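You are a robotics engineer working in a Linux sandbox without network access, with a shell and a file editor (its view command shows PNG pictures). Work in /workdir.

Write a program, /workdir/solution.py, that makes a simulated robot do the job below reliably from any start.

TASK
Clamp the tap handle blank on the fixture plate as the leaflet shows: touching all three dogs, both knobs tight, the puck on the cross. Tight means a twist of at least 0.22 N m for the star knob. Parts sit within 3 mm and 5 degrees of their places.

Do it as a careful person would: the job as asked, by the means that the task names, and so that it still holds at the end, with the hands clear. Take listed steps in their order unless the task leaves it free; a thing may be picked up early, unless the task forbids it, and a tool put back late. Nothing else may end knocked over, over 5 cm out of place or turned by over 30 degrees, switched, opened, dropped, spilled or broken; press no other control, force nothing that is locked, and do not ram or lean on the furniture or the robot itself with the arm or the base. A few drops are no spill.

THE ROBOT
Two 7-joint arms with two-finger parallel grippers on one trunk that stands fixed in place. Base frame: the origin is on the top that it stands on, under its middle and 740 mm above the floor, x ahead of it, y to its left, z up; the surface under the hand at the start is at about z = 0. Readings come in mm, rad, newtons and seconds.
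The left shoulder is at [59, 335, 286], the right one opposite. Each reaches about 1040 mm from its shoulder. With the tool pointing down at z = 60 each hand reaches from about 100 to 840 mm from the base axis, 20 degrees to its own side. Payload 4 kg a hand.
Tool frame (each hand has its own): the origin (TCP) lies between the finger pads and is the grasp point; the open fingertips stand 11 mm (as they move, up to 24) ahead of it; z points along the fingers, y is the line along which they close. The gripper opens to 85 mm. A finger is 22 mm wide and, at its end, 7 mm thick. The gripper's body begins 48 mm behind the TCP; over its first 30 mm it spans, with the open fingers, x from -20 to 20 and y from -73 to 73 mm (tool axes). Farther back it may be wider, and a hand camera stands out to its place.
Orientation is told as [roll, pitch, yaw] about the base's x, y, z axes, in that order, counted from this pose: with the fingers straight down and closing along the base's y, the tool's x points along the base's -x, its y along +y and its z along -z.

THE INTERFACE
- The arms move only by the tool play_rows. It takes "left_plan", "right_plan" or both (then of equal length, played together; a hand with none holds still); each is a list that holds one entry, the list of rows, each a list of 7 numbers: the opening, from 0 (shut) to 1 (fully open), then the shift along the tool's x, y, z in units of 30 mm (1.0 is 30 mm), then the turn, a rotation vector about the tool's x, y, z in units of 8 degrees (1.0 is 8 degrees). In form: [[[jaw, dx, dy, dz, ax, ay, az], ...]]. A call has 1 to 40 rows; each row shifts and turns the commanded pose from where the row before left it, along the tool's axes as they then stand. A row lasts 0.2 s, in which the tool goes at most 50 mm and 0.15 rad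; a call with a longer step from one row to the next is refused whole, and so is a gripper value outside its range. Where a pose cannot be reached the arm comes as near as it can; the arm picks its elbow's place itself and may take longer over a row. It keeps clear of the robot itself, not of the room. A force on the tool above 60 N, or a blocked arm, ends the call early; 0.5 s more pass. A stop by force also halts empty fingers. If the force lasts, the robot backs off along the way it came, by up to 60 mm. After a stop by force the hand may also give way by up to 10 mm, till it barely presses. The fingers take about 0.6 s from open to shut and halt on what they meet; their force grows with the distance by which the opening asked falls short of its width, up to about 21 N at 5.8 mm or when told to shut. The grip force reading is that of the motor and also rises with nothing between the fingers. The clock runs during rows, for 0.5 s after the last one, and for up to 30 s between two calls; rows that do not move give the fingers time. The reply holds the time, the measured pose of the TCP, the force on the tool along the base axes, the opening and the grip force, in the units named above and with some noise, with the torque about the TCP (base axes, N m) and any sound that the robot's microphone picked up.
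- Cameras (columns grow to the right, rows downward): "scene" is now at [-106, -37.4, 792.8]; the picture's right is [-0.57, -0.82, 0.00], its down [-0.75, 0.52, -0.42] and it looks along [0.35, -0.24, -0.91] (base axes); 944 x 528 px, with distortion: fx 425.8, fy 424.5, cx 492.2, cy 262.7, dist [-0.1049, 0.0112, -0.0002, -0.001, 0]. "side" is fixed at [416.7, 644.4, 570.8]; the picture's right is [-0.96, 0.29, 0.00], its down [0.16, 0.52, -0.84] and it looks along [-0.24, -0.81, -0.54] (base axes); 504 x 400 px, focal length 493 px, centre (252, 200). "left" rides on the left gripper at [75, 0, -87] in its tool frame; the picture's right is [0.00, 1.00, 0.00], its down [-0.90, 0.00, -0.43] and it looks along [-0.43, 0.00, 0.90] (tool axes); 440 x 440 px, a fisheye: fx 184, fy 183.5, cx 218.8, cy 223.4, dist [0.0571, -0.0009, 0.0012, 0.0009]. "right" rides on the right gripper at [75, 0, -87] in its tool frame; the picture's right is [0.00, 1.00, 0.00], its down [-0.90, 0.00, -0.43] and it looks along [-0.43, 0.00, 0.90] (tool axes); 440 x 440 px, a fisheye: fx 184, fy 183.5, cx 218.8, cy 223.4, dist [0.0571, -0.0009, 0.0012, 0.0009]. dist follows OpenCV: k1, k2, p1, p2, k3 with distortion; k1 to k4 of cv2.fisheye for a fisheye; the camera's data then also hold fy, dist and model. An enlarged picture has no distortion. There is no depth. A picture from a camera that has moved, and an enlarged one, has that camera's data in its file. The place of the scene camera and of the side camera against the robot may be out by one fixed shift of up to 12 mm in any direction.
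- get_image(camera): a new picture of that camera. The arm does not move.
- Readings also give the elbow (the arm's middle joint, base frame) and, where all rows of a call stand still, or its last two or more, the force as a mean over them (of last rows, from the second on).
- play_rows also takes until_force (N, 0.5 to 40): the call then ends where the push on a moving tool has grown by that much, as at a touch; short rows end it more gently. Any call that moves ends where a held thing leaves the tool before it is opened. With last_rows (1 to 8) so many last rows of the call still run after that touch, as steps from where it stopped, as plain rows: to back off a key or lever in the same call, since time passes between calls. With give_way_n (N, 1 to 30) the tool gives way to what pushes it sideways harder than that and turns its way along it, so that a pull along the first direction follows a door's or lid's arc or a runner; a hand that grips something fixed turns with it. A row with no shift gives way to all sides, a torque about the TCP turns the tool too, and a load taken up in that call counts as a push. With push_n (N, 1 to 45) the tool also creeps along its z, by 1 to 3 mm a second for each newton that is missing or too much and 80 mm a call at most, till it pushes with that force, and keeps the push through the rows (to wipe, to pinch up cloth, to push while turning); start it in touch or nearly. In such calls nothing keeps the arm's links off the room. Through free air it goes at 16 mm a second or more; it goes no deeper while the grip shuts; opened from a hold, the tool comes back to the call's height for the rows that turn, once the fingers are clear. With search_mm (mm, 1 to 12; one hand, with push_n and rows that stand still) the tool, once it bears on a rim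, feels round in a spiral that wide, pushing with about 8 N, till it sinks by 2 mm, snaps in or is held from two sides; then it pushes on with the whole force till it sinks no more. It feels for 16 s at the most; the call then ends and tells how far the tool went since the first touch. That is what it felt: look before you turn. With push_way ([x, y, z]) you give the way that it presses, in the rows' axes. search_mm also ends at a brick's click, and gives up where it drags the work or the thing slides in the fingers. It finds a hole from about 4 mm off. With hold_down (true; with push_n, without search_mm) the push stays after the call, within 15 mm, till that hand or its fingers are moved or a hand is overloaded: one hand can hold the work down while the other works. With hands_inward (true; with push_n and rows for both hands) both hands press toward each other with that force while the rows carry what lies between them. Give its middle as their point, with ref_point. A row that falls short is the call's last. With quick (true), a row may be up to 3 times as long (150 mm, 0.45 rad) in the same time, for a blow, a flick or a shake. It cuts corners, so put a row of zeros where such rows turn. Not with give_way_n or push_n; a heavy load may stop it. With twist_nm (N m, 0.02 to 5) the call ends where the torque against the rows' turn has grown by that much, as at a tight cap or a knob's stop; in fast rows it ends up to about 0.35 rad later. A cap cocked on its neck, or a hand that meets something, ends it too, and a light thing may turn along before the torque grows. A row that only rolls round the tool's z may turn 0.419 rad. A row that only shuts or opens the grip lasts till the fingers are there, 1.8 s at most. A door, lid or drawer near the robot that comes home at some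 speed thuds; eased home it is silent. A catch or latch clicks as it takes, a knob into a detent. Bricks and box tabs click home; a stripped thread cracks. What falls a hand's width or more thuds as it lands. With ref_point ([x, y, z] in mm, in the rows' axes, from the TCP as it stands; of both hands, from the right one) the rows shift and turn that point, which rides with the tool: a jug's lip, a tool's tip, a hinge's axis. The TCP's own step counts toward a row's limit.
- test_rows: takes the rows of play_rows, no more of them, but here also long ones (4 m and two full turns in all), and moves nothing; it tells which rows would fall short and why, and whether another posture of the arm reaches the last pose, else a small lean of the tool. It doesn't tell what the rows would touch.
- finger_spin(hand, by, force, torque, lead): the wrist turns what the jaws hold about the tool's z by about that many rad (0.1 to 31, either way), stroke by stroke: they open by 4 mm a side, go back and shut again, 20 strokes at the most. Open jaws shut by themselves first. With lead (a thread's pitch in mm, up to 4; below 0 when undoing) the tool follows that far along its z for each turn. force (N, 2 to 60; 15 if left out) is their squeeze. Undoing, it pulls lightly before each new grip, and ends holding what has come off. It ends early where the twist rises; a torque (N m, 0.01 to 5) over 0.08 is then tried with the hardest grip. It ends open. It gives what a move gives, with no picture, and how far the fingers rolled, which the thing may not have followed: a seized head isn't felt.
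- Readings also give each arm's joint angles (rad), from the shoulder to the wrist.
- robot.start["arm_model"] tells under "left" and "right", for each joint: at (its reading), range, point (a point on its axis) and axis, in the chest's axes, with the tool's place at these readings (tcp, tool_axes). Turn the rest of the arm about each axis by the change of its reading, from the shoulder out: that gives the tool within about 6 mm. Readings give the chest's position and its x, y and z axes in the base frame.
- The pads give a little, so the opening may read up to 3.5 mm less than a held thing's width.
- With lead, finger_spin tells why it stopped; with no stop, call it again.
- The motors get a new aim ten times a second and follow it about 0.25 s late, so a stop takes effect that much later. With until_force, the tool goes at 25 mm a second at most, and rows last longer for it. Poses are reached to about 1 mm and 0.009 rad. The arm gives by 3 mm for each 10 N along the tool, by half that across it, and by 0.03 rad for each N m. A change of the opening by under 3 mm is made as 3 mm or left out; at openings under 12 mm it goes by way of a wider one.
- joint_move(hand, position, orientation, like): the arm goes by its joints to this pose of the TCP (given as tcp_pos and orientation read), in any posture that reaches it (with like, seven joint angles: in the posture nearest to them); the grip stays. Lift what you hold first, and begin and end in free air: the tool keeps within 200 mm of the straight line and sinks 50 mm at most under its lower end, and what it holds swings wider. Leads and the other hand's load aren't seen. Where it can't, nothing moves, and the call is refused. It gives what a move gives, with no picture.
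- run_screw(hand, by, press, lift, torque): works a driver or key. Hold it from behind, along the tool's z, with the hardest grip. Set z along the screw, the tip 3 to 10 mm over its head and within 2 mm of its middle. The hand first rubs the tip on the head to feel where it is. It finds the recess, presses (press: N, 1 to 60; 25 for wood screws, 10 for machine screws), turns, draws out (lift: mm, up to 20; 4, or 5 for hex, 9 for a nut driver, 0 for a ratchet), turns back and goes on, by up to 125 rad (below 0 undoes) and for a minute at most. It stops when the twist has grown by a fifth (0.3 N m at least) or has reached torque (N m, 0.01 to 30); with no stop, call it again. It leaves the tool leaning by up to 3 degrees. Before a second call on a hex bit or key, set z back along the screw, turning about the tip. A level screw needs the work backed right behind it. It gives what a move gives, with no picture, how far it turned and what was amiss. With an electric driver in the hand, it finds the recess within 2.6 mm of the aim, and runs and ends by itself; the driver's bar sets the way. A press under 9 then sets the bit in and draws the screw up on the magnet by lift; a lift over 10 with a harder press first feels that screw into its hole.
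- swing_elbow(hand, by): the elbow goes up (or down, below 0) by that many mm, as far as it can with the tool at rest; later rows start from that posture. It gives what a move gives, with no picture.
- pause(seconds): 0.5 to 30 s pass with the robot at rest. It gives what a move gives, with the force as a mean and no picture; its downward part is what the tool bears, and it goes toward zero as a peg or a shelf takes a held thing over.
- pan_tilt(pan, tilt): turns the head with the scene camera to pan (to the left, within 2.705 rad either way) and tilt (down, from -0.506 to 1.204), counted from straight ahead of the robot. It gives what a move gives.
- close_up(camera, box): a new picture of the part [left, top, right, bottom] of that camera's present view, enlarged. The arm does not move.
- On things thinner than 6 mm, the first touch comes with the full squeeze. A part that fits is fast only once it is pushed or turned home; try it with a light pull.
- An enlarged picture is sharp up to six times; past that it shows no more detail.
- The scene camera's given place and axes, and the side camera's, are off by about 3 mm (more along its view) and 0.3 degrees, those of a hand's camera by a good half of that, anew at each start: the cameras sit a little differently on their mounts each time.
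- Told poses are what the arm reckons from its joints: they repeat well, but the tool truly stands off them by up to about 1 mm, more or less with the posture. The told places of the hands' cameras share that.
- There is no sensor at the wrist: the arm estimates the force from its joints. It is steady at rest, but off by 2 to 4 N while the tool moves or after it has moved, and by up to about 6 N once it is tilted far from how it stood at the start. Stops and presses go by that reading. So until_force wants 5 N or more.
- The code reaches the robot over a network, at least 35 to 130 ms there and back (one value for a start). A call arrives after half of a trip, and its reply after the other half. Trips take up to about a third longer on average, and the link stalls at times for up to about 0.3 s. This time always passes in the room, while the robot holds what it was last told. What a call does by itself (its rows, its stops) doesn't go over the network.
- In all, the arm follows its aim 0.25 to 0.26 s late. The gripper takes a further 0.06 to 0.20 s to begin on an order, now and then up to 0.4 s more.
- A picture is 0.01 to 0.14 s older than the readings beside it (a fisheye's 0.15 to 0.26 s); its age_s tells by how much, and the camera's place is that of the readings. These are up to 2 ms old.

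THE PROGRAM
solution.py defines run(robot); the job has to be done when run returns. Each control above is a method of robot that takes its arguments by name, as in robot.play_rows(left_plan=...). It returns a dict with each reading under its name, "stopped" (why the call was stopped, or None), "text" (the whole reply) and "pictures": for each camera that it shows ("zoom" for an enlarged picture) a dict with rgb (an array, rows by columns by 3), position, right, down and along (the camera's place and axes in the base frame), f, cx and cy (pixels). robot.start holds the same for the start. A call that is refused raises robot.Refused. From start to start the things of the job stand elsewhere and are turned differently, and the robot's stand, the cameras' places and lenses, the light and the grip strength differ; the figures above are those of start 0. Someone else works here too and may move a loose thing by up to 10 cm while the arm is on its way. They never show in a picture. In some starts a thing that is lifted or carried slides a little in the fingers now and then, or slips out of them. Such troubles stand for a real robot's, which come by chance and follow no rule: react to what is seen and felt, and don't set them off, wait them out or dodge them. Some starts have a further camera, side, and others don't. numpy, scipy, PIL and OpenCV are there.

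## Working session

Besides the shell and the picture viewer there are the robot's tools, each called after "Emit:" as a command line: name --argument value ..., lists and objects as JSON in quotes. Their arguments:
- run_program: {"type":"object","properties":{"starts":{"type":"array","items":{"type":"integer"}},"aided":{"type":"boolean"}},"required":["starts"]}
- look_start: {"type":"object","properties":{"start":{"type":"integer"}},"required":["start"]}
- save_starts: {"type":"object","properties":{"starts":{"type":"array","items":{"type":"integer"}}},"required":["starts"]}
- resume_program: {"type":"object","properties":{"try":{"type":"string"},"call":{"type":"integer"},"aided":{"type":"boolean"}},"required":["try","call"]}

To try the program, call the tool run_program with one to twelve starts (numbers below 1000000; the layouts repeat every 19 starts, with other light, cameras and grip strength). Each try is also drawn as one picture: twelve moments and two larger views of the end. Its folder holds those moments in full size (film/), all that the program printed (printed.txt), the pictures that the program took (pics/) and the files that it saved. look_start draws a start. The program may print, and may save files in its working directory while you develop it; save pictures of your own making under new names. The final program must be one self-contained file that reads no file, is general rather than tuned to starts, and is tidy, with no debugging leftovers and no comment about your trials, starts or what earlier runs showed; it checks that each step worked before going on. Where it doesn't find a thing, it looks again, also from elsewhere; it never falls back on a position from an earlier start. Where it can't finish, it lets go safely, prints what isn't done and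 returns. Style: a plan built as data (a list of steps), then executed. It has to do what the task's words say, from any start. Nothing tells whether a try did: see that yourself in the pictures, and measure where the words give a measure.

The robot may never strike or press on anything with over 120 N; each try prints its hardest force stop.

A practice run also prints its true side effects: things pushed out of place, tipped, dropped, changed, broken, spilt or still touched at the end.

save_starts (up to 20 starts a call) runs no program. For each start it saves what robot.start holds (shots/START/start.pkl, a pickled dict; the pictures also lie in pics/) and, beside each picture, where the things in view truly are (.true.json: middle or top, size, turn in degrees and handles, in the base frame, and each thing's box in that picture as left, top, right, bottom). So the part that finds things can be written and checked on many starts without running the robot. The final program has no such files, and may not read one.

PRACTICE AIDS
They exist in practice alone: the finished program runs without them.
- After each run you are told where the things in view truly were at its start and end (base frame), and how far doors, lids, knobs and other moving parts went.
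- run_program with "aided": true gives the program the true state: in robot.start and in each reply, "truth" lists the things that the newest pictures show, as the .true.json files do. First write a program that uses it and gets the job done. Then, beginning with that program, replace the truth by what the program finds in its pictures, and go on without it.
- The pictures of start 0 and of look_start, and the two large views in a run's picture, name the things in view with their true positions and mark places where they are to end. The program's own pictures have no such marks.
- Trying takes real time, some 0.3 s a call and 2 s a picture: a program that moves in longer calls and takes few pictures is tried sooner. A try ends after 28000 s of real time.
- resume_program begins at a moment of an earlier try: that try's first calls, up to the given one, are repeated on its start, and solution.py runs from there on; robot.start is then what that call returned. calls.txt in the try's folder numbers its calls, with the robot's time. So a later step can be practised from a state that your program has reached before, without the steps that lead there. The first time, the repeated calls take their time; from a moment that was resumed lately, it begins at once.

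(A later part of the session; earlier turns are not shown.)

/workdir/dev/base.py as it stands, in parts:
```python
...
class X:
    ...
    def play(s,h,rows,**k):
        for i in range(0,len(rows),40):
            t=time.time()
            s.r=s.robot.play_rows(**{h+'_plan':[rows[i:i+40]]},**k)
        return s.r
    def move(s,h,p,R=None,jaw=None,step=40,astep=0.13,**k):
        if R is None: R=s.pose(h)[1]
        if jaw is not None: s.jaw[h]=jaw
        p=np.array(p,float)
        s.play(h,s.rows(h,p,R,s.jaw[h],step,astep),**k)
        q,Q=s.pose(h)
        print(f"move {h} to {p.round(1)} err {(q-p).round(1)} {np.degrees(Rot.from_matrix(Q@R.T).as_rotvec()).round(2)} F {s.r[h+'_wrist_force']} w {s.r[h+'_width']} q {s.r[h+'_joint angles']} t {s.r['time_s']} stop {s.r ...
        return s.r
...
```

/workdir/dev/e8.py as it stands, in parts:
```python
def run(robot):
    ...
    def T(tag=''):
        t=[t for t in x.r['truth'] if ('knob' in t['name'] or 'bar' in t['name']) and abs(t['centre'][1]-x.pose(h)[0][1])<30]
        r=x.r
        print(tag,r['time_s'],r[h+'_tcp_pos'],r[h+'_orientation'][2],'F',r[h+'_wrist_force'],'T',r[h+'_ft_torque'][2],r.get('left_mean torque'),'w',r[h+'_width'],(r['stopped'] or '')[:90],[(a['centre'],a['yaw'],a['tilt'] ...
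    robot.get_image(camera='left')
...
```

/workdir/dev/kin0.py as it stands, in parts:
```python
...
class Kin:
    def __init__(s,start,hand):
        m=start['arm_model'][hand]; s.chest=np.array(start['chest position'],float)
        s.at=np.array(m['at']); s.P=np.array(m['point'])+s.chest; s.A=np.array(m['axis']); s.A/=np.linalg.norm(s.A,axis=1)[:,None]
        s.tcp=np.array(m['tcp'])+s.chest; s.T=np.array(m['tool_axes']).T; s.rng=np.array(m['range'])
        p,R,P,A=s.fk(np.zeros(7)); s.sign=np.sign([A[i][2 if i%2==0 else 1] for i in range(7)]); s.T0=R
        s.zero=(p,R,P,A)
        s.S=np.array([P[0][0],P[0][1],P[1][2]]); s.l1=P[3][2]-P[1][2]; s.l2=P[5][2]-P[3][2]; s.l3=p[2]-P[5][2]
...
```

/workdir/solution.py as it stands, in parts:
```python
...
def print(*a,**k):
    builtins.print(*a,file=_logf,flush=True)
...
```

```bash
mkdir -p /workdir/src && cd /workdir/src && cat > p1_geometry.py <<'E'
"""Clamp the tap handle blank on the fixture plate, in the order that the leaflet gives.

Poses are 4x4 matrices in the base frame. Lengths are in mm; angles are in degrees, joint angles in rad.
"""
from dataclasses import dataclass

import cv2
import numpy as np
from scipy.spatial.transform import Rotation


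class Trouble(Exception):
    """A move or a step did not turn out as meant."""


# ---------------------------------------------------------------- geometry

X, Y, Z = np.eye(3)
DOWN = np.diag([-1.0, 1.0, -1.0, 1.0])  # a tool with its fingers straight down


def norm(vectors):
    return np.linalg.norm(vectors, axis=-1)


def unit(vectors):
    return vectors / np.maximum(norm(vectors), 1e-9)[..., None]


def frame(axes, origin):
    pose = np.zeros(np.broadcast_shapes(np.shape(axes)[:-2], np.shape(origin)[:-1]) + (4, 4))
    pose[..., :3, :3], pose[..., :3, 3], pose[..., 3, 3] = axes, origin, 1
    return pose


def shift(x=0.0, y=0.0, z=0.0):
    return frame(np.eye(3), np.stack(np.broadcast_arrays(x, y, z), -1))


def spin(vectors):
    """The rotation matrices of rotation vectors (rad)."""
    vectors = np.asarray(vectors, float)
    return Rotation.from_rotvec(vectors.reshape(-1, 3)).as_matrix().reshape(vectors.shape + (3,))


def turn(axis, degrees):
    return frame(spin(np.radians(degrees)[..., None] * axis), np.zeros(3))


def inverse(pose):
    back = np.swapaxes(pose[..., :3, :3], -1, -2)
    return frame(back, -(back @ pose[..., :3, 3:])[..., 0])


def carry(pose, points):
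    """Points (n, 3), given in the frame of each pose, in the frame that the poses are given in."""
    return points @ np.swapaxes(pose[..., :3, :3], -1, -2) + pose[..., None, :3, 3]


def origin(pose):
    return pose[..., :3, 3]


def rotation_between(a, b):
    """The rotation vector (rad, base axes) that turns pose a into pose b."""
    matrix = b[..., :3, :3] @ np.swapaxes(a[..., :3, :3], -1, -2)
    return Rotation.from_matrix(matrix.reshape(-1, 3, 3)).as_rotvec().reshape(matrix.shape[:-1])


def apart(a, b):
    """How far two poses are apart, in mm and in degrees."""
    return norm(origin(a) - origin(b)), np.degrees(norm(rotation_between(a, b)))


def angle(a, b):
    return np.degrees(np.arccos(np.clip((unit(a) * unit(b)).sum(-1), -1, 1)))


def tilt(pose):
    return angle(pose[..., :3, 2], Z)


def heading(pose):
    return np.degrees(np.arctan2(pose[..., 1, 0], pose[..., 0, 0]))


def grid(*values):
    """All combinations of the values, as one flat array for each."""
    return [axis.ravel() for axis in np.meshgrid(*values, indexing='ij')]


E
cat > p2_shapes.py <<'E'
# ---------------------------------------------------------------- the things of the job

@dataclass(frozen=True)
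class Solid:
    """An upright prism; its corners are rounded by `rounding`, so that it may be a cylinder."""
    x: float
    y: float
    half_x: float
    half_y: float
    low: float
    high: float
    rounding: float = 0.0
    colour: str = ''


def box(length, width, low, high, x=0.0, y=0.0, colour=''):
    return Solid(x, y, length / 2, width / 2, low, high, 0.0, colour)


def rod(diameter, low, high, x=0.0, y=0.0, colour=''):
    return Solid(x, y, diameter / 2, diameter / 2, low, high, diameter / 2, colour)


PLATE_TOP = 18.0
STUDS = [(-90, -20), (90, -20)]
HOLES = [(u, v) for u in range(-135, 136, 45) for v in (-65, -20, 25, 70) if (u, v) not in STUDS]
LEAFLET_LEAN = turn(Y, -59.0)

SOLIDS = {
    'plate': [box(320, 180, 0, PLATE_TOP)] + [rod(8, PLATE_TOP, 70, *stud) for stud in STUDS],
    'board': [box(230, 200, 0, 12), box(40, 172, 12, 28, -83, 0), box(40, 110, 12, 28, -12, 30),
              rod(6, 12, 21, 67, -26), rod(6, 12, 21, 67, 50)],
    'rack': [box(270, 250, 0, 12)] + [box(10, 250, 12, 22, x) for x in (-88, -32, 32, 88)],
    'leaflet': [box(308, 420, -6, 0, 154)],
    'dog': [rod(16, 0, 22, colour='brass'), rod(10, -14, 0, colour='brass')],
    'post': [rod(22, 0, 32, colour='dark'), rod(10, -14, 0, colour='dark')],
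    'knob': [rod(42, 10, 23, colour='dark'), rod(16, 0, 10, colour='brass')],
    'puck': [rod(30, 0, 12, colour='blue'), rod(25, 12, 16)],
    'strip': [box(250, 55, 0, 8)],
    'blank': [box(250, 55, 0, 24)],
    'bar': [box(103, 24, 0, 12, -5.3, colour='red')],
    'column': [rod(112, 0, 345)],
    'mast': [rod(110, 0, 55), box(170, 76, 50, 120, -15), rod(130, 110, 900, -55)],
    'link': [rod(112, -56, 56)],
}


@dataclass(eq=False)
class Thing:
    kind: str
    pose: np.ndarray

    @property
    def centre(self):
        solid = SOLIDS[self.kind][0]
        return (self.pose @ [solid.x, solid.y, (solid.low + solid.high) / 2, 1])[:3]


def solid_distance(solid, points):
    """The signed distance from a solid of points given in its thing's frame."""
    x = np.abs(points[..., 0] - solid.x) - solid.half_x + solid.rounding
    y = np.abs(points[..., 1] - solid.y) - solid.half_y + solid.rounding
    side = np.hypot(np.maximum(x, 0), np.maximum(y, 0)) + np.minimum(np.maximum(x, y), 0) - solid.rounding
    end = np.maximum(solid.low - points[..., 2], points[..., 2] - solid.high)
    return np.hypot(np.maximum(side, 0), np.maximum(end, 0)) + np.minimum(np.maximum(side, end), 0)


def balls_of(kind):
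    """Balls (x, y, z, radius) that fill a thing."""
    balls = []
    for solid in SOLIDS[kind]:
        half = np.array([solid.half_x, solid.half_y, (solid.high - solid.low) / 2])
        radius = min(half.min(), 8)
        spans = [np.linspace(radius - h, h - radius, int(np.ceil((h - radius) / 7)) + 1) for h in half]
        points = np.stack(grid(*spans), -1) + [solid.x, solid.y, (solid.high + solid.low) / 2]
        balls += [[*point, radius] for point in points]
    return np.array(balls)


def fingertip(opening):
    """How far the fingertips stand ahead of the TCP."""
    return np.sqrt(57.1 ** 2 - (opening / 2 - 5) ** 2) - 32.9


def gripper_balls(opening):
    """Balls (x, y, z, radius) that fill the gripper, in the tool frame; the first eight are the fingertips' corners."""
    tip, half = fingertip(opening), opening / 2
    knuckle, link = np.array([half + 14, tip - 53]), np.array([30 + opening / 4.2, -88])
    finger = [(x, half + y, tip, 0) for x in (-11, 11) for y in (0, 7)]
    finger += [(x, half + 3.5, tip - z, 3.5) for x in (-7.5, 0, 7.5) for z in (3.5, 9, 15, 22, 29, 36)]
    finger += [(x, half + 7, tip - z, 6.5) for x in (-4.5, 4.5) for z in (13, 22, 31)]
    finger += [(0, half + 10, tip - 41, 11)]
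    finger += [(0, *(knuckle + share * (link - knuckle)), 14 + 4 * share) for share in (0, 0.33, 0.67, 1)]
    balls = [(x, side * y, z, radius) for x, y, z, radius in finger for side in (1, -1)]
    balls += [(0, y, z, 21) for y in (-20, 0, 20) for z in (-68, -88)]
    balls += [(0, 0, -118, 40), (0, 0, -145, 40), (-38, 0, -98, 20), (-38, 0, -114, 20), (52, 0, -105, 18),
              (83, 0, -100, 24)]
    balls += [(57, y, -155, 27) for y in (-28, 0, 28)] + [(0, 0, z, 46) for z in (-185, -225, -265, -310)]
    return np.array(balls, float)


class World:
    """What is known to stand on the table. Beyond the area of the job the hands keep high."""

    def __init__(self):
        self.things = []
        self.area = None

    def all(self, kind):
        return [thing for thing in self.things if thing.kind == kind]

    def mark_area(self):
        corners = np.vstack([carry(thing.pose, balls_of(thing.kind)[:, :3])
                             for thing in self.things if thing.kind != 'leaflet'])[:, :2]
        self.area = corners.min(0) - 100, corners.max(0) + 100

    def distance(self, points, others=(), ignore=()):
        """The distance of points from the nearest obstacle; exact up to 70 mm."""
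        flat = points.reshape(-1, 3)
        if self.area is None:
            nearest = flat[:, 2] - 270
        else:
            inside = np.minimum(flat[:, :2] - self.area[0], self.area[1] - flat[:, :2]).min(1)
            nearest = np.minimum(flat[:, 2], np.maximum(inside, flat[:, 2] - 170))
        nearest = np.minimum(nearest, np.minimum(640 - flat[:, 0], 830 - np.abs(flat[:, 1])))
        for thing in [*self.things, *others]:
            if thing in ignore:
                continue
            local = carry(inverse(thing.pose), flat)
            for solid in SOLIDS[thing.kind]:
                near = np.flatnonzero((np.abs(local[:, 0] - solid.x) < solid.half_x + 70)
                                      & (np.abs(local[:, 1] - solid.y) < solid.half_y + 70)
                                      & (local[:, 2] < solid.high + 70))
                nearest[near] = np.minimum(nearest[near], solid_distance(solid, local[near]))
        return nearest.reshape(points.shape[:-1])


E
cat > p3_arm.py <<'E'
# ---------------------------------------------------------------- the arms

FULL_OPENING = 85.0


class Arm:
    """One arm: its kinematics, its free paths and its moves."""

    def __init__(self, cell, side, start):
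        self.cell, self.side = cell, side
        self.opening = min(FULL_OPENING, start[side + '_width'])
        self.held, self.hold = None, None  # the thing in the fingers and its pose in the tool frame
        model = start['arm_model'][side]
        chest = frame(np.transpose(start['chest axes']), start['chest position'])
        self.at, self.limits = np.array(model['at']), np.array(model['range'])
        self.points = carry(chest, np.array(model['point']))
        self.axes = unit(np.array(model['axis']) @ chest[:3, :3].T)
        self.model_tool = chest @ frame(np.transpose(model['tool_axes']), model['tcp'])
        self.twists = np.zeros((7, 4, 4))
        self.twists[:, :3, :3] = np.cross(np.eye(3), self.axes[:, None])
        self.twists[:, :3, 3] = np.cross(self.points, self.axes)
        self.upright, points, axes = self.forward(np.zeros(7))
        self.signs = np.sign([axis[1 if joint % 2 else 2] for joint, axis in enumerate(axes)])
        self.shoulder = np.array([*points[0, :2], points[1, 2]])
        self.lengths = np.diff([*points[1::2, 2], self.upright[2, 3]])
        outward = np.sign(self.shoulder[1])
        self.rest = shift(*(self.shoulder + [170, 295 * outward, 50])) @ turn(Z, 180 + 60 * outward) @ DOWN

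    # readings

    def reading(self, name):
        return np.array(self.cell.reply[f'{self.side}_{name}'], float)

    @property
    def pose(self):
        axes = Rotation.from_euler('xyz', self.reading('orientation')).as_matrix()
        return frame(axes, self.reading('tcp_pos')) @ DOWN

    @property
    def joints(self):
        return self.reading('joint angles')

    @property
    def width(self):
        return float(self.reading('width'))

    # kinematics

    def forward(self, joints):
        """The tool's pose and a point and the axis of each joint."""
        change = (joints - self.at)[..., None, None]
        links = np.eye(4) + np.sin(change) * self.twists + (1 - np.cos(change)) * (self.twists @ self.twists)
        for joint in range(1, 7):
            links[..., joint, :, :] = links[..., joint - 1, :, :] @ links[..., joint, :, :]
        points = carry(links, self.points[:, None])[..., 0, :]
        return links[..., 6, :, :] @ self.model_tool, points, (links[..., :3, :3] @ self.axes[..., None])[..., 0]

    def posture(self, poses):
        """Rough joint angles for tool poses with the elbow up, and how far (rad) they keep from all limits."""
        upper, fore, hand = self.lengths
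        x, y, z = np.moveaxis(origin(poses) - hand * poses[..., :3, 2] - self.shoulder, -1, 0)
        span = np.sqrt(x * x + y * y + z * z)
        bend = np.arccos(np.clip((span ** 2 - upper ** 2 - fore ** 2) / (2 * upper * fore), -1, 1))
        swing = np.arctan2(y, x)
        lift = np.arctan2(np.hypot(x, y), z) - np.arctan2(fore * np.sin(bend), upper + fore * np.cos(bend))
        forearm = spin(swing[..., None] * Z) @ spin((lift + bend)[..., None] * Y)
        wrist = np.swapaxes(forearm, -1, -2) @ poses[..., :3, :3] @ self.upright[:3, :3].T
        joints = self.signs * np.stack([swing, lift, 0 * swing, bend, np.arctan2(wrist[..., 1, 2], wrist[..., 0, 2]),
                                        np.arccos(np.clip(wrist[..., 2, 2], -1, 1)),
                                        np.arctan2(wrist[..., 2, 1], -wrist[..., 2, 0])], -1)
        room = np.minimum(joints - self.limits[:, 0], self.limits[:, 1] - joints)
        room -= [0.9, 0, 0, 0, 1.3, 0, 0.25]
        return joints, np.minimum(room.min(-1), np.minimum(bend - 0.35, np.abs(joints[..., 5]) - 0.25))

    def solve(self, pose):
        joints = self.posture(pose)[0]
        for _ in range(5):
            tool, points, axes = self.forward(joints)
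            miss = np.r_[(origin(pose) - origin(tool)) / 300, rotation_between(tool, pose)]
            jacobian = np.hstack([np.cross(axes, origin(tool) - points) / 300, axes])
            joints = joints + jacobian @ np.linalg.solve(jacobian.T @ jacobian + 1e-4 * np.eye(6), miss)
        return joints

    def effort(self, poses, since=None):
        """A cost of going to tool poses: about the seconds it takes, more near joint limits, infinite beyond."""
        joints, room = self.posture(poses)
        seconds = np.abs(joints - (self.joints if since is None else since)).max(-1) / 0.6
        return np.where(room > 0.04, seconds + 25 * np.maximum(0, 0.3 - room), np.inf)

    # free paths

    def link_points(self, joints):
        shoulder, elbow, wrist = np.moveaxis(self.forward(joints)[1][..., 1::2, None, :], -3, 0)
        share = np.linspace(0.2, 1, 5)[:, None]
        return np.concatenate([shoulder + share * (elbow - shoulder), elbow + share * (wrist - elbow)], -2)

    def as_obstacles(self):
        points = [*self.link_points(self.joints), *carry(self.pose, np.outer([-30, -110, -200], Z))]
        return [Thing('link', shift(*point)) for point in points]

    def balls(self, opening=None):
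        """The balls of the gripper and of what it holds."""
        if self.held is None:
            return gripper_balls(self.opening if opening is None else opening)
        load = balls_of(self.held.kind)
        return np.vstack([gripper_balls(self.width), np.c_[carry(self.hold, load[:, :3]), load[:, 3]]])

    def clearance(self, poses, balls, ignore=()):
        distance = self.cell.world.distance(carry(poses, balls[:, :3]), self.cell.body(self), [self.held, *ignore])
        return (distance - balls[:, 3]).min(-1)

    def route(self, goal):
        """Tool poses along a free way to the goal, or None."""
        start, balls = self.pose, self.balls()
        ends = self.clearance(np.array([start, goal]), balls)
        middle = shift(*(self.shoulder + [300, -0.45 * self.shoulder[1], 20])) @ turn(Z, 180) @ DOWN
        raised = [[shift(z=rise) @ start, shift(z=rise) @ goal] for rise in (40, 90, 160)]
        for vias in [[], raised[0][:1], raised[0][1:], *raised, [middle], [raised[1][0], middle, raised[1][1]]]:
            if any(self.posture(via)[1] < -0.2 for via in vias):
                continue
            stops = [self.joints, *map(self.solve, vias), self.solve(goal)]
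            joints = np.vstack([np.linspace(a, b, int(np.abs(a - b).max() / 0.04) + 2)
                                for a, b in zip(stops, stops[1:])])
            poses = self.forward(joints)[0]
            share = np.linspace(0, 1, len(poses))[:, None]
            poses[:, :3, 3] += (1 - share) * origin(start - poses[0]) + share * origin(goal - poses[-1])
            wanted = np.minimum(15, np.minimum(ends[0] - 1.5 + 0.1 * apart(poses, start)[0],
                                               ends[1] - 1.5 + 0.1 * apart(poses, goal)[0]))
            links = self.cell.world.distance(self.link_points(joints), self.cell.body(self, own=False), [self.held])
            if (self.clearance(poses, balls) >= wanted).all() and links.min() > 50:
                return [*poses[1:-1], goal]
        return None

    # moves

    def rows(self, poses, step=40.0, twist=7.5):
        """Rows that lead from the present pose along the poses, each of at most `step` mm and `twist` degrees."""
        path = np.array([self.pose, *poses])
        length, swing = apart(path[:-1], path[1:])
        marks = np.r_[0, np.cumsum(np.maximum(np.maximum(length / step, swing / twist), 1e-6))]
        rows, last = [], path[0]
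        for mark in np.linspace(0, marks[-1], int(np.ceil(marks[-1])) + 1)[1:]:
            leg = min(np.searchsorted(marks, mark), len(poses))
            a, b, share = path[leg - 1], path[leg], (mark - marks[leg - 1]) / (marks[leg] - marks[leg - 1])
            pose = frame(spin(share * rotation_between(a, b)) @ a[:3, :3], origin(a + share * (b - a)))
            change = inverse(last) @ pose
            rows.append(self.row(origin(change), np.degrees(rotation_between(np.eye(4), change))))
            last = pose
        return rows

    def row(self, move=(0, 0, 0), degrees=(0, 0, 0)):
        return [self.opening / FULL_OPENING, *(float(mm) / 30 for mm in move), *(float(d) / 8 for d in degrees)]

    def play(self, rows, **options):
        """Plays rows; tells why they were stopped, or None."""
        for first in range(0, len(rows), 40):
            self.cell.call('play_rows', **{self.side + '_plan': [rows[first:first + 40]]}, **options)
            if self.cell.reply['stopped']:
                break
        return self.cell.reply['stopped']

    def go(self, *poses, step=40.0):
        """Moves through free air and checks that the hand has arrived."""
        stopped = self.play(self.rows(poses, step) + [self.row()])
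        distance, degrees = apart(self.pose, poses[-1])
        if stopped or distance > 5 or degrees > 2:
            raise Trouble(f'the {self.side} hand did not arrive ({stopped or "it fell short"})')

    def can_reach(self, poses):
        reply = self.cell.robot.test_rows(**{self.side + '_plan': [self.rows(poses, 120, 25)[:40]]})
        return 'would fall short' not in reply['text']

    def travel(self, goal):
        path = self.route(goal)
        if path is None:
            raise Trouble(f'no free way for the {self.side} hand')
        self.go(*path)

    def set_opening(self, opening):
        self.opening = float(np.clip(opening, 0, FULL_OPENING))
        self.play([self.row()])


E
cd /workdir; grep -h "fall short\|reach" runs/0*/log.txt runs/0*/printed.txt | sort | uniq | head -8
```

```text
0.9683487415313721 {'stopped': None, 'text': 'left hand would fall short: row 2, 3 (row 2: joint 4 at its end (1 is at the shoulder); short by 140.0 mm and 0.0 rad; no clear posture reaches the last pose from here)', 'left hand would fall short': 'row 2, 3 (row 2: joint 4 at its end (1 is at the shoulder); short by 140.0 mm and 0.0 rad; no clear posture reaches the last pose from here)', 'pictures': {}}
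mast az -40 camrel 0 | left hand would fall short: row 3 (row 3: the arm would meet the robot's body; short by 104.0 mm and 0.0 rad; no clear posture reaches the last pose from here)
mast az -40 camrel 180 | left hand would fall short: row 3 (row 3: the arm would meet the robot's body; short by 64.0 mm and 0.0 rad; no clear posture reaches the last pose from here)
mast az -40 camrel 90 | left hand would fall short: row 3 (row 3: the arm would meet the robot's body; short by 105.0 mm and 0.0 rad; no clear posture reaches the last pose from here)
mast az 0 camrel 0 | left hand would fall short: row 3 (row 3: the arm would meet the robot's body; short by 100.0 mm and 0.0 rad; no clear posture reaches the last pose from here)
mast az 0 camrel 180 | left hand would fall short: row 3 (row 3: the arm would meet the robot's body; short by 63.0 mm and 0.0 rad; no clear posture reaches the last pose from here)
mast az 0 camrel 90 | left hand would fall short: row 3 (row 3: the arm would meet the robot's body; short by 101.0 mm and 0.0 rad; no clear posture reaches the last pose from here)
mast az 40 camrel 0 | left hand would fall short: row 3 (row 3: the arm would meet the robot's body; short by 105.0 mm and 0.0 rad; no clear posture reaches the last pose from here)
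```

```bash
cd /workdir/src && python3 - <<'E'
s=open('p2_shapes.py').read()
s=s.replace("""            if thing in ignore:
                continue
            local""","""            place = origin(thing.pose)[:2]
            if thing in ignore or norm(place - np.clip(place, *bounds)) > EXTENT[thing.kind] + 70:
                continue
            local""")
s=s.replace("""        for thing in [*self.things, *others]:
""","""        bounds = flat[:, :2].min(0), flat[:, :2].max(0)
        for thing in [*self.things, *others]:
""")
s=s.replace("""    'link': [rod(112, -56, 56)],
}
""","""    'link': [rod(112, -56, 56)],
}
EXTENT = {kind: max(np.hypot(abs(s.x) + s.half_x, abs(s.y) + s.half_y) for s in solids) + 20
          for kind, solids in SOLIDS.items()}
""")
open('p2_shapes.py','w').write(s)
E
cat > p4_camera.py <<'E'
# ---------------------------------------------------------------- cameras

def picture_pose(picture):
    return frame(np.column_stack([picture['right'], picture['down'], picture['along']]), picture['position'])


class Camera:
    """The scene camera or a hand's camera, with the correction found for its mount."""

    def __init__(self, cell, name, picture, arm=None):
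        self.cell, self.name, self.lens, self.arm = cell, name, picture, arm
        self.mount = inverse(arm.pose) @ picture_pose(picture) if arm else picture_pose(picture)
        self.correction = np.eye(4)

    @property
    def pose(self):
        return self.arm.pose @ self.mount if self.arm else self.mount

    def pixels(self, points):
        """Where points, given in the camera's frame, lie in its plain picture."""
        sideways = np.maximum(norm(points[:, :2]), 1e-9)
        off_axis = np.arctan2(sideways, points[:, 2])
        if self.lens.get('model') != 'fisheye':
            off_axis = np.tan(np.minimum(off_axis, 1.0))
        k1, k2 = self.lens.get('dist', (0, 0))[:2]
        radius = self.lens['f'] * off_axis * (1 + k1 * off_axis ** 2 + k2 * off_axis ** 4)
        return [self.lens['cx'], self.lens['cy']] + points[:, :2] * (radius / sideways)[:, None]

    def look(self, point, half_width):
        """An enlarged picture of what lies within half_width (mm) to either side of the point."""
        size = np.array(self.lens['rgb'].shape[1::-1])
        local = carry(inverse(self.pose), np.array([point], float))[0]
        across = unit(np.cross(Y, local)) * half_width
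        middle, left, right = self.pixels(np.array([local, local - across, local + across]))
        half = np.clip(norm(right - left) / 2 / size[0], 1 / 12, 1 / 2) * size
        middle = np.clip(middle, half, size - half)
        frame_box = [int(round(edge)) for edge in (*(middle - half), *(middle + half))]
        return View(self, self.cell.robot.close_up(camera=self.name, box=frame_box)['pictures']['zoom'])


E
cat > p7_cell.py <<'E'
class Cell:
    def __init__(self, robot):
        self.robot, self.reply = robot, robot.start
        self.world = World()
        self.arms = {side: Arm(self, side, robot.start) for side in ('left', 'right')}
        for side, arm in self.arms.items():
            arm.camera = Camera(self, side, robot.start['pictures'][side], arm)

    def call(self, control, **arguments):
        self.reply = getattr(self.robot, control)(**arguments)

    def body(self, arm, own=True):
        """The parts of the robot that an arm has to keep clear of."""
        parts = [Thing('mast', np.eye(4))]
        for other in self.arms.values():
            if own or other is not arm:
                parts.append(Thing('column', shift(*other.shoulder[:2])))
            if other is not arm:
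                parts += other.as_obstacles()
        return parts

    def park(self, arm):
        if apart(arm.pose, arm.rest)[0] > 20:
            arm.travel(arm.rest)

    def view_from_elsewhere(self, arm, point, half_width, earlier=(), height=180.0, yaw=None):
        """Brings a hand's camera over the point, well away from the earlier views, and takes a picture."""
        yaws = np.r_[heading(arm.pose @ DOWN), np.arange(0, 360, 30.0)] if yaw is None else [yaw]
        ring, azimuth, yaws = grid(height * np.array([0.3, 0.55, 0.8]), np.radians(np.arange(0, 360, 30)), yaws)
        eyes = point + np.c_[ring * np.cos(azimuth), ring * np.sin(azimuth), height + 0 * ring]
        poses = frame(np.eye(3), eyes) @ turn(Z, yaws) @ DOWN @ shift(*-origin(arm.camera.mount))
        cameras = poses @ arm.camera.mount
        cost = np.maximum(arm.effort(poses), apart(poses, arm.pose)[0] / 200) + 3 * (ring / height) ** 2
        cost[angle(cameras[:, :3, 2], point - eyes) > 42] = np.inf
        for view in earlier:
            cost[angle(eyes - point, view.eye - point) < 30] = np.inf
        balls = arm.balls()
        for index in np.argsort(cost)[:min(80, np.isfinite(cost).sum())]:
            sight = np.linspace(eyes[index], point, 20)[2:-4]
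            in_the_way = norm(sight[:, None] - carry(poses[index], balls[:, :3])) - balls[:, 3]
            if (in_the_way.min(1) > np.linspace(3, 20, len(sight))).all() and arm.clearance(poses[index], balls) > 20 \
                    and self.world.distance(sight, self.body(arm), [arm.held]).min() > 0:
                path = arm.route(poses[index])
                if path:
                    arm.go(*path)
                    return arm.camera.look(point, half_width)
        raise Trouble(f'the {arm.side} camera finds no place to look from')


E
cat > ../dev/c1.py <<'E'
import pickle, sys, time, builtins
np.set_printoptions(precision=2,suppress=True,linewidth=170)
_logf=open('log.txt','a')
def log(*a): builtins.print(*a,file=_logf,flush=True)
LOG=[]; TRUTH={}
class View:
    def __init__(s,camera,pic):
        s.eye=np.array(pic['position']); s.rec=dict(cam=camera.name,pic=pic,carrier=camera.pose,tool=camera.arm.pose if camera.arm else None,tag=None); LOG.append(s.rec)
NAMES={'fixture plate':'plate','brass stop dog':'dog','fiberboard spoil strip':'strip','walnut tap handle blank':'blank','touch-off puck':'puck','heel post':'post','clamp bar':'bar','star knob':'knob','fixture leaflet':'leaflet','pin board':'board','stock board':'rack'}
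def thing_of(t):
    k=NAMES[t['name']]; x,y,z=t['centre']; yaw=t['yaw']
    if k=='plate': return Thing(k,shift(x,y)@turn(Z,yaw))
    if k in('board','rack'): return Thing(k,shift(x,y)@turn(Z,yaw+90))
    if k=='leaflet': return Thing(k,shift(x,y)@turn(Z,yaw+90)@shift(-92)@LEAFLET_LEAN)
    if k=='bar': return Thing(k,shift(x,y,z-6)@turn(Z,yaw+90)@shift(5.3))
    return Thing(k,shift(x,y,z-dict(dog=4,post=9,knob=11.5,puck=8,strip=4,blank=12)[k])@turn(Z,yaw))
def note(r):
    for t in r.get('truth') or []:
        if t['name'] in NAMES: TRUTH[(t['name'],tuple(t['centre']))]=t
def run(robot):
    t0=time.time()
    c=Cell(robot); L,R=c.arms['left'],c.arms['right']
    note(robot.start)
    oc=c.call
    def call(name,**k):
        oc(name,**k); r=c.reply
        for h in('left','right'):
            if h+'_plan' in k:
                a=c.arms[h]; log(f"{r['time_s']:.1f} {time.time()-t0:.0f} {h} rows {len(k[h+'_plan'][0])}",r[h+'_tcp_pos'],a.joints,'canon',a.posture(a.pose)[0],r['stopped'])
    c.call=call
    try:
        c.park(L); c.park(R)
        c.call('pan_tilt',pan=-0.1,tilt=1.2)
        r=robot.get_image(camera='scene'); note(r)
        S=Camera(c,'scene',r['pictures']['scene'])
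        LOG.append(dict(cam='scene',pic=r['pictures']['scene'],tag='raw',carrier=S.pose,tool=None))
        S.look([330,-100,0],720).rec['tag']='wide'
        for x in(170,400):
            for y in(200,-250): S.look([x,y,15],270).rec['tag']='tile'
        v=c.view_from_elsewhere(R,np.array([290,-470,20.]),260,height=390); v.rec['tag']='high'
        note(robot.get_image(camera='right'))
        c.world.things=[thing_of(t) for t in TRUTH.values()]; c.world.mark_area()
        log([t.kind for t in c.world.things],c.world.area)
        plate=c.world.all('plate')[0]
        def close(arm,kinds):
            todo=[t for t in c.world.things if t.kind in kinds]
            while todo:
                t=min(todo,key=lambda t:norm(t.centre-origin(arm.pose))); todo.remove(t)
                hw=150 if t.kind in('strip','blank') else 75 if t.kind=='bar' else 55
                vs=[]
                for i in range(2):
                    try:
                        v=c.view_from_elsewhere(arm,t.centre,hw,vs,height=220 if hw>100 else 180); v.rec['tag']=t.kind; v.rec['at']=t.centre; vs.append(v)
                    except Trouble as e: log('TROUBLE',e,t.kind,t.centre)
        def calib(arm):
            p=origin(plate.pose)+[0,0,18]; az=np.degrees(np.arctan2(*(p-arm.shoulder)[1::-1]))+180
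            for dy in(-70,0,70):
                try: c.view_from_elsewhere(arm,p,130,height=200,yaw=az+dy).rec['tag']='calib'
                except Trouble as e: log('TROUBLE',e,'calib',dy)
        close(R,('strip','blank','bar')); calib(R); c.park(R)
        v=c.view_from_elsewhere(L,np.array([290,160,20.]),260,height=390); v.rec['tag']='high'
        close(L,('dog','post','knob','puck')); calib(L)
    finally:
        pickle.dump(dict(log=LOG,truth=list(TRUTH.values()),start={k:v for k,v in robot.start.items()}),open('log.pkl','wb'))
E
cd /workdir; cat src/p1_geometry.py src/p2_shapes.py src/p3_arm.py src/p4_camera.py src/p7_cell.py dev/c1.py > solution.py; python3 -c "import solution"; rm -f log.txt
```

```text
(no output)
```

Emit:
run_program --starts '[19]' --aided true

```text
start 19: the program crashed; ended at 17 s after 9 calls; force stops 0; side effects: none; picture: runs/014_start19/film.png
truly, at the start (base frame, mm): fixture plate middle [247.0, -143.0, 35.0], turned 168.0 degrees; brass stop dog middle [181.0, 112.0, 30.0], turned 20.0 degrees; brass stop dog middle [401.0, 197.0, 30.0], turned 150.0 degrees; brass stop dog middle [271.0, 208.0, 18.0], turned -172.0 degrees; fiberboard spoil strip middle [299.0, -611.0, 26.0], turned -1.0 degrees; walnut tap handle blank middle [302.0, -524.0, 34.0], turned -1.0 degrees; touch-off puck middle [271.0, 13.0, 20.0], turned -90.0 degrees; heel post middle [177.0, 6.0, 35.0], turned -9.0 degrees; clamp bar middle [244.0, -444.0, 28.0], turned -91.0 degrees; heel post middle [320.0, 164.0, 23.0], turned 40.0 degrees; clamp bar middle [364.0, -447.0, 28.0], turned -91.0 degrees; star knob middle [333.0, 109.0, 24.0], turned -9.0 degrees; star knob middle [329.0, 33.0, 24.0], turned -134.0 degrees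; fixture leaflet middle [557.0, -214.0, 133.0], turned -91.0 degrees; pin board middle [290.0, 100.0, 14.0], turned -90.0 degrees
truly, at the end (base frame, mm): fixture plate middle [247.0, -143.0, 35.0], turned 168.0 degrees; brass stop dog middle [181.0, 112.0, 30.0], turned 20.0 degrees; brass stop dog middle [401.0, 197.0, 30.0], turned 150.0 degrees; brass stop dog middle [271.0, 208.0, 18.0], turned -172.0 degrees; fiberboard spoil strip middle [299.0, -611.0, 26.0], turned -1.0 degrees; walnut tap handle blank middle [302.0, -524.0, 34.0], turned -1.0 degrees; touch-off puck middle [271.0, 13.0, 20.0], turned -90.0 degrees; heel post middle [177.0, 6.0, 35.0], turned -9.0 degrees; clamp bar middle [244.0, -444.0, 28.0], turned -91.0 degrees; heel post middle [320.0, 164.0, 23.0], turned 40.0 degrees; clamp bar middle [364.0, -447.0, 28.0], turned -91.0 degrees; star knob middle [333.0, 109.0, 24.0], turned -9.0 degrees; star knob middle [329.0, 33.0, 24.0], turned -134.0 degrees; folded green t-shirt middle [144.0, 616.0, 29.0], turned -89.0 degrees; folded green t-shirt middle [161.0, 621.0, 9.0], turned -91.0 degrees; stock board middle [302.0, -526.0, 11.0], turned -91.0 degrees
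Traceback (most recent call last):
  File "solution.py", line 544, in run
    v=c.view_from_elsewhere(R,np.array([290,-470,20.]),260,height=390); v.rec['tag']='high'
  File "solution.py", line 502, in view_from_elsewhere
    raise Trouble(f'the {arm.side} camera finds no place to look from')
<run_path>.Trouble: the right camera finds no place to look from
```

```bash
cd /workdir/src && python3 - <<'E'
s=open('p2_shapes.py').read()
a=s.index("    def distance(self, points")
s=s[:a]+'''    def distance_to_limits(self, points):
        """The distance of points from the table and from the limits that the hands keep within."""
        x, y, z = np.moveaxis(points, -1, 0)
        if self.area is None:
            above = z - 270
        else:
            inside = np.minimum(points[..., :2] - self.area[0], self.area[1] - points[..., :2]).min(-1)
            above = np.minimum(z, np.maximum(inside, z - 170))
        return np.minimum(above, np.minimum(640 - x, 830 - np.abs(y)))

    def distance_to_things(self, points, others=(), ignore=()):
        """The distance of points from the nearest thing, up to 70 mm."""
        flat = points.reshape(-1, 3)
        nearest = np.full(len(flat), 70.0)
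        bounds = flat[:, :2].min(0), flat[:, :2].max(0)
        for thing in [*self.things, *others]:
            place = origin(thing.pose)[:2]
            if thing in ignore or norm(place - np.clip(place, *bounds)) > EXTENT[thing.kind] + 70:
                continue
            local = carry(inverse(thing.pose), flat)
            for solid in SOLIDS[thing.kind]:
                near = np.flatnonzero((np.abs(local[:, 0] - solid.x) < solid.half_x + 70)
                                      & (np.abs(local[:, 1] - solid.y) < solid.half_y + 70)
                                      & (local[:, 2] < solid.high + 70))
                nearest[near] = np.minimum(nearest[near], solid_distance(solid, local[near]))
        return nearest.reshape(points.shape[:-1])

    def distance(self, points, others=(), ignore=()):
        return np.minimum(self.distance_to_limits(points), self.distance_to_things(points, others, ignore))


'''
open('p2_shapes.py','w').write(s)
s=open('p7_cell.py').read()
s=s.replace("self.world.distance(sight,","self.world.distance_to_things(sight,")
open('p7_cell.py','w').write(s)
E
cd /workdir; cat runs/014_start19/log.txt; cat src/p1_geometry.py src/p2_shapes.py src/p3_arm.py src/p4_camera.py src/p7_cell.py dev/c1.py > solution.py
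```

```text
7.2 5 left rows 33 [229.7, 625.4, 335.5] [-0.67  0.07  0.41  1.7  -0.03  1.38  0.04] canon [-1.05  0.07  0.    1.69 -0.    1.38  0.  ] None
14.6 11 right rows 34 [230.2, -625.1, 335.0] [-0.8   0.07  0.27  1.7  -0.02  1.38  0.03] canon [-1.05  0.08  0.    1.69  0.    1.38 -0.  ] None
```

Emit:
run_program --starts '[19,21]' --aided true

```text
start 19: the program ran to its end; ended at 91 s after 75 calls; force stops 0; side effects: none; picture: runs/015_start19/film.png
truly, at the start (base frame, mm): fixture plate middle [247.0, -143.0, 35.0], turned 168.0 degrees; brass stop dog middle [181.0, 112.0, 30.0], turned 20.0 degrees; brass stop dog middle [401.0, 197.0, 30.0], turned 150.0 degrees; brass stop dog middle [271.0, 208.0, 18.0], turned -172.0 degrees; fiberboard spoil strip middle [299.0, -611.0, 26.0], turned -1.0 degrees; walnut tap handle blank middle [302.0, -524.0, 34.0], turned -1.0 degrees; touch-off puck middle [271.0, 13.0, 20.0], turned -90.0 degrees; heel post middle [177.0, 6.0, 35.0], turned -9.0 degrees; clamp bar middle [244.0, -444.0, 28.0], turned -91.0 degrees; heel post middle [320.0, 164.0, 23.0], turned 40.0 degrees; clamp bar middle [364.0, -447.0, 28.0], turned -91.0 degrees; star knob middle [333.0, 109.0, 24.0], turned -9.0 degrees; star knob middle [329.0, 33.0, 24.0], turned -134.0 degrees; fixture leaflet middle [557.0, -214.0, 133.0], turned -91.0 degrees; pin board middle [290.0, 100.0, 14.0], turned -90.0 degrees
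truly, at the end (base frame, mm): fixture plate middle [247.0, -143.0, 35.0], turned 168.0 degrees; brass stop dog middle [181.0, 112.0, 30.0], turned 20.0 degrees; brass stop dog middle [401.0, 197.0, 30.0], turned 150.0 degrees; brass stop dog middle [271.0, 208.0, 18.0], turned -172.0 degrees; fiberboard spoil strip middle [299.0, -611.0, 26.0], turned -1.0 degrees; walnut tap handle blank middle [302.0, -524.0, 34.0], turned -1.0 degrees; touch-off puck middle [271.0, 13.0, 20.0], turned -90.0 degrees; heel post middle [177.0, 6.0, 35.0], turned -9.0 degrees; clamp bar middle [244.0, -444.0, 28.0], turned -91.0 degrees; heel post middle [320.0, 164.0, 23.0], turned 40.0 degrees; clamp bar middle [364.0, -447.0, 28.0], turned -91.0 degrees; star knob middle [333.0, 109.0, 24.0], turned -9.0 degrees; star knob middle [329.0, 33.0, 24.0], turned -134.0 degrees; pin board middle [290.0, 100.0, 14.0], turned -90.0 degrees; fixture leaflet middle [557.0, -214.0, 133.0], turned -91.0 degrees; stock board middle [302.0, -526.0, 11.0], turned -91.0 degrees

start 21: the program ran to its end; ended at 93 s after 71 calls; force stops 0; side effects: none; picture: runs/015_start21/film.png
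truly, at the start (base frame, mm): fixture plate middle [220.0, -100.0, 35.0], turned -90.0 degrees; brass stop dog middle [284.0, 282.0, 30.0], turned 72.0 degrees; brass stop dog middle [279.0, 244.0, 30.0], turned 173.0 degrees; brass stop dog middle [269.0, 104.0, 30.0], turned -154.0 degrees; fiberboard spoil strip middle [315.0, -543.0, 26.0], turned -2.0 degrees; walnut tap handle blank middle [317.0, -456.0, 34.0], turned -2.0 degrees; touch-off puck middle [322.0, 105.0, 20.0], turned -11.0 degrees; heel post middle [90.0, 264.0, 11.0], turned -93.0 degrees; clamp bar middle [260.0, -376.0, 28.0], turned -92.0 degrees; heel post middle [271.0, 146.0, 35.0], turned -169.0 degrees; clamp bar middle [380.0, -379.0, 28.0], turned -92.0 degrees; star knob middle [364.0, 263.0, 24.0], turned -146.0 degrees; star knob middle [218.0, 136.0, 24.0], turned 83.0 degrees; fixture leaflet middle [497.0, -71.0, 133.0], turned -86.0 degrees; pin board middle [250.0, 200.0, 14.0], turned -93.0 degrees
truly, at the end (base frame, mm): fixture plate middle [220.0, -100.0, 35.0], turned -90.0 degrees; brass stop dog middle [284.0, 282.0, 30.0], turned 72.0 degrees; brass stop dog middle [279.0, 244.0, 30.0], turned 173.0 degrees; brass stop dog middle [269.0, 104.0, 30.0], turned -154.0 degrees; fiberboard spoil strip middle [315.0, -543.0, 26.0], turned -2.0 degrees; walnut tap handle blank middle [317.0, -456.0, 34.0], turned -2.0 degrees; touch-off puck middle [322.0, 105.0, 20.0], turned -11.0 degrees; heel post middle [90.0, 264.0, 11.0], turned -93.0 degrees; clamp bar middle [260.0, -376.0, 28.0], turned -92.0 degrees; heel post middle [271.0, 146.0, 35.0], turned -169.0 degrees; clamp bar middle [380.0, -379.0, 28.0], turned -92.0 degrees; star knob middle [364.0, 263.0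, 24.0], turned -146.0 degrees; star knob middle [218.0, 136.0, 24.0], turned 83.0 degrees; fixture leaflet middle [497.0, -71.0, 133.0], turned -86.0 degrees; pin board middle [250.0, 200.0, 14.0], turned -93.0 degrees; blue towel middle [122.0, -697.0, 24.0], its own corners [[118.0, -642.0, 1.0], [-6.0, -675.0, 15.0], [117.0, -745.0, 48.0], [249.0, -610.0, 1.0]], 22% lying open
```

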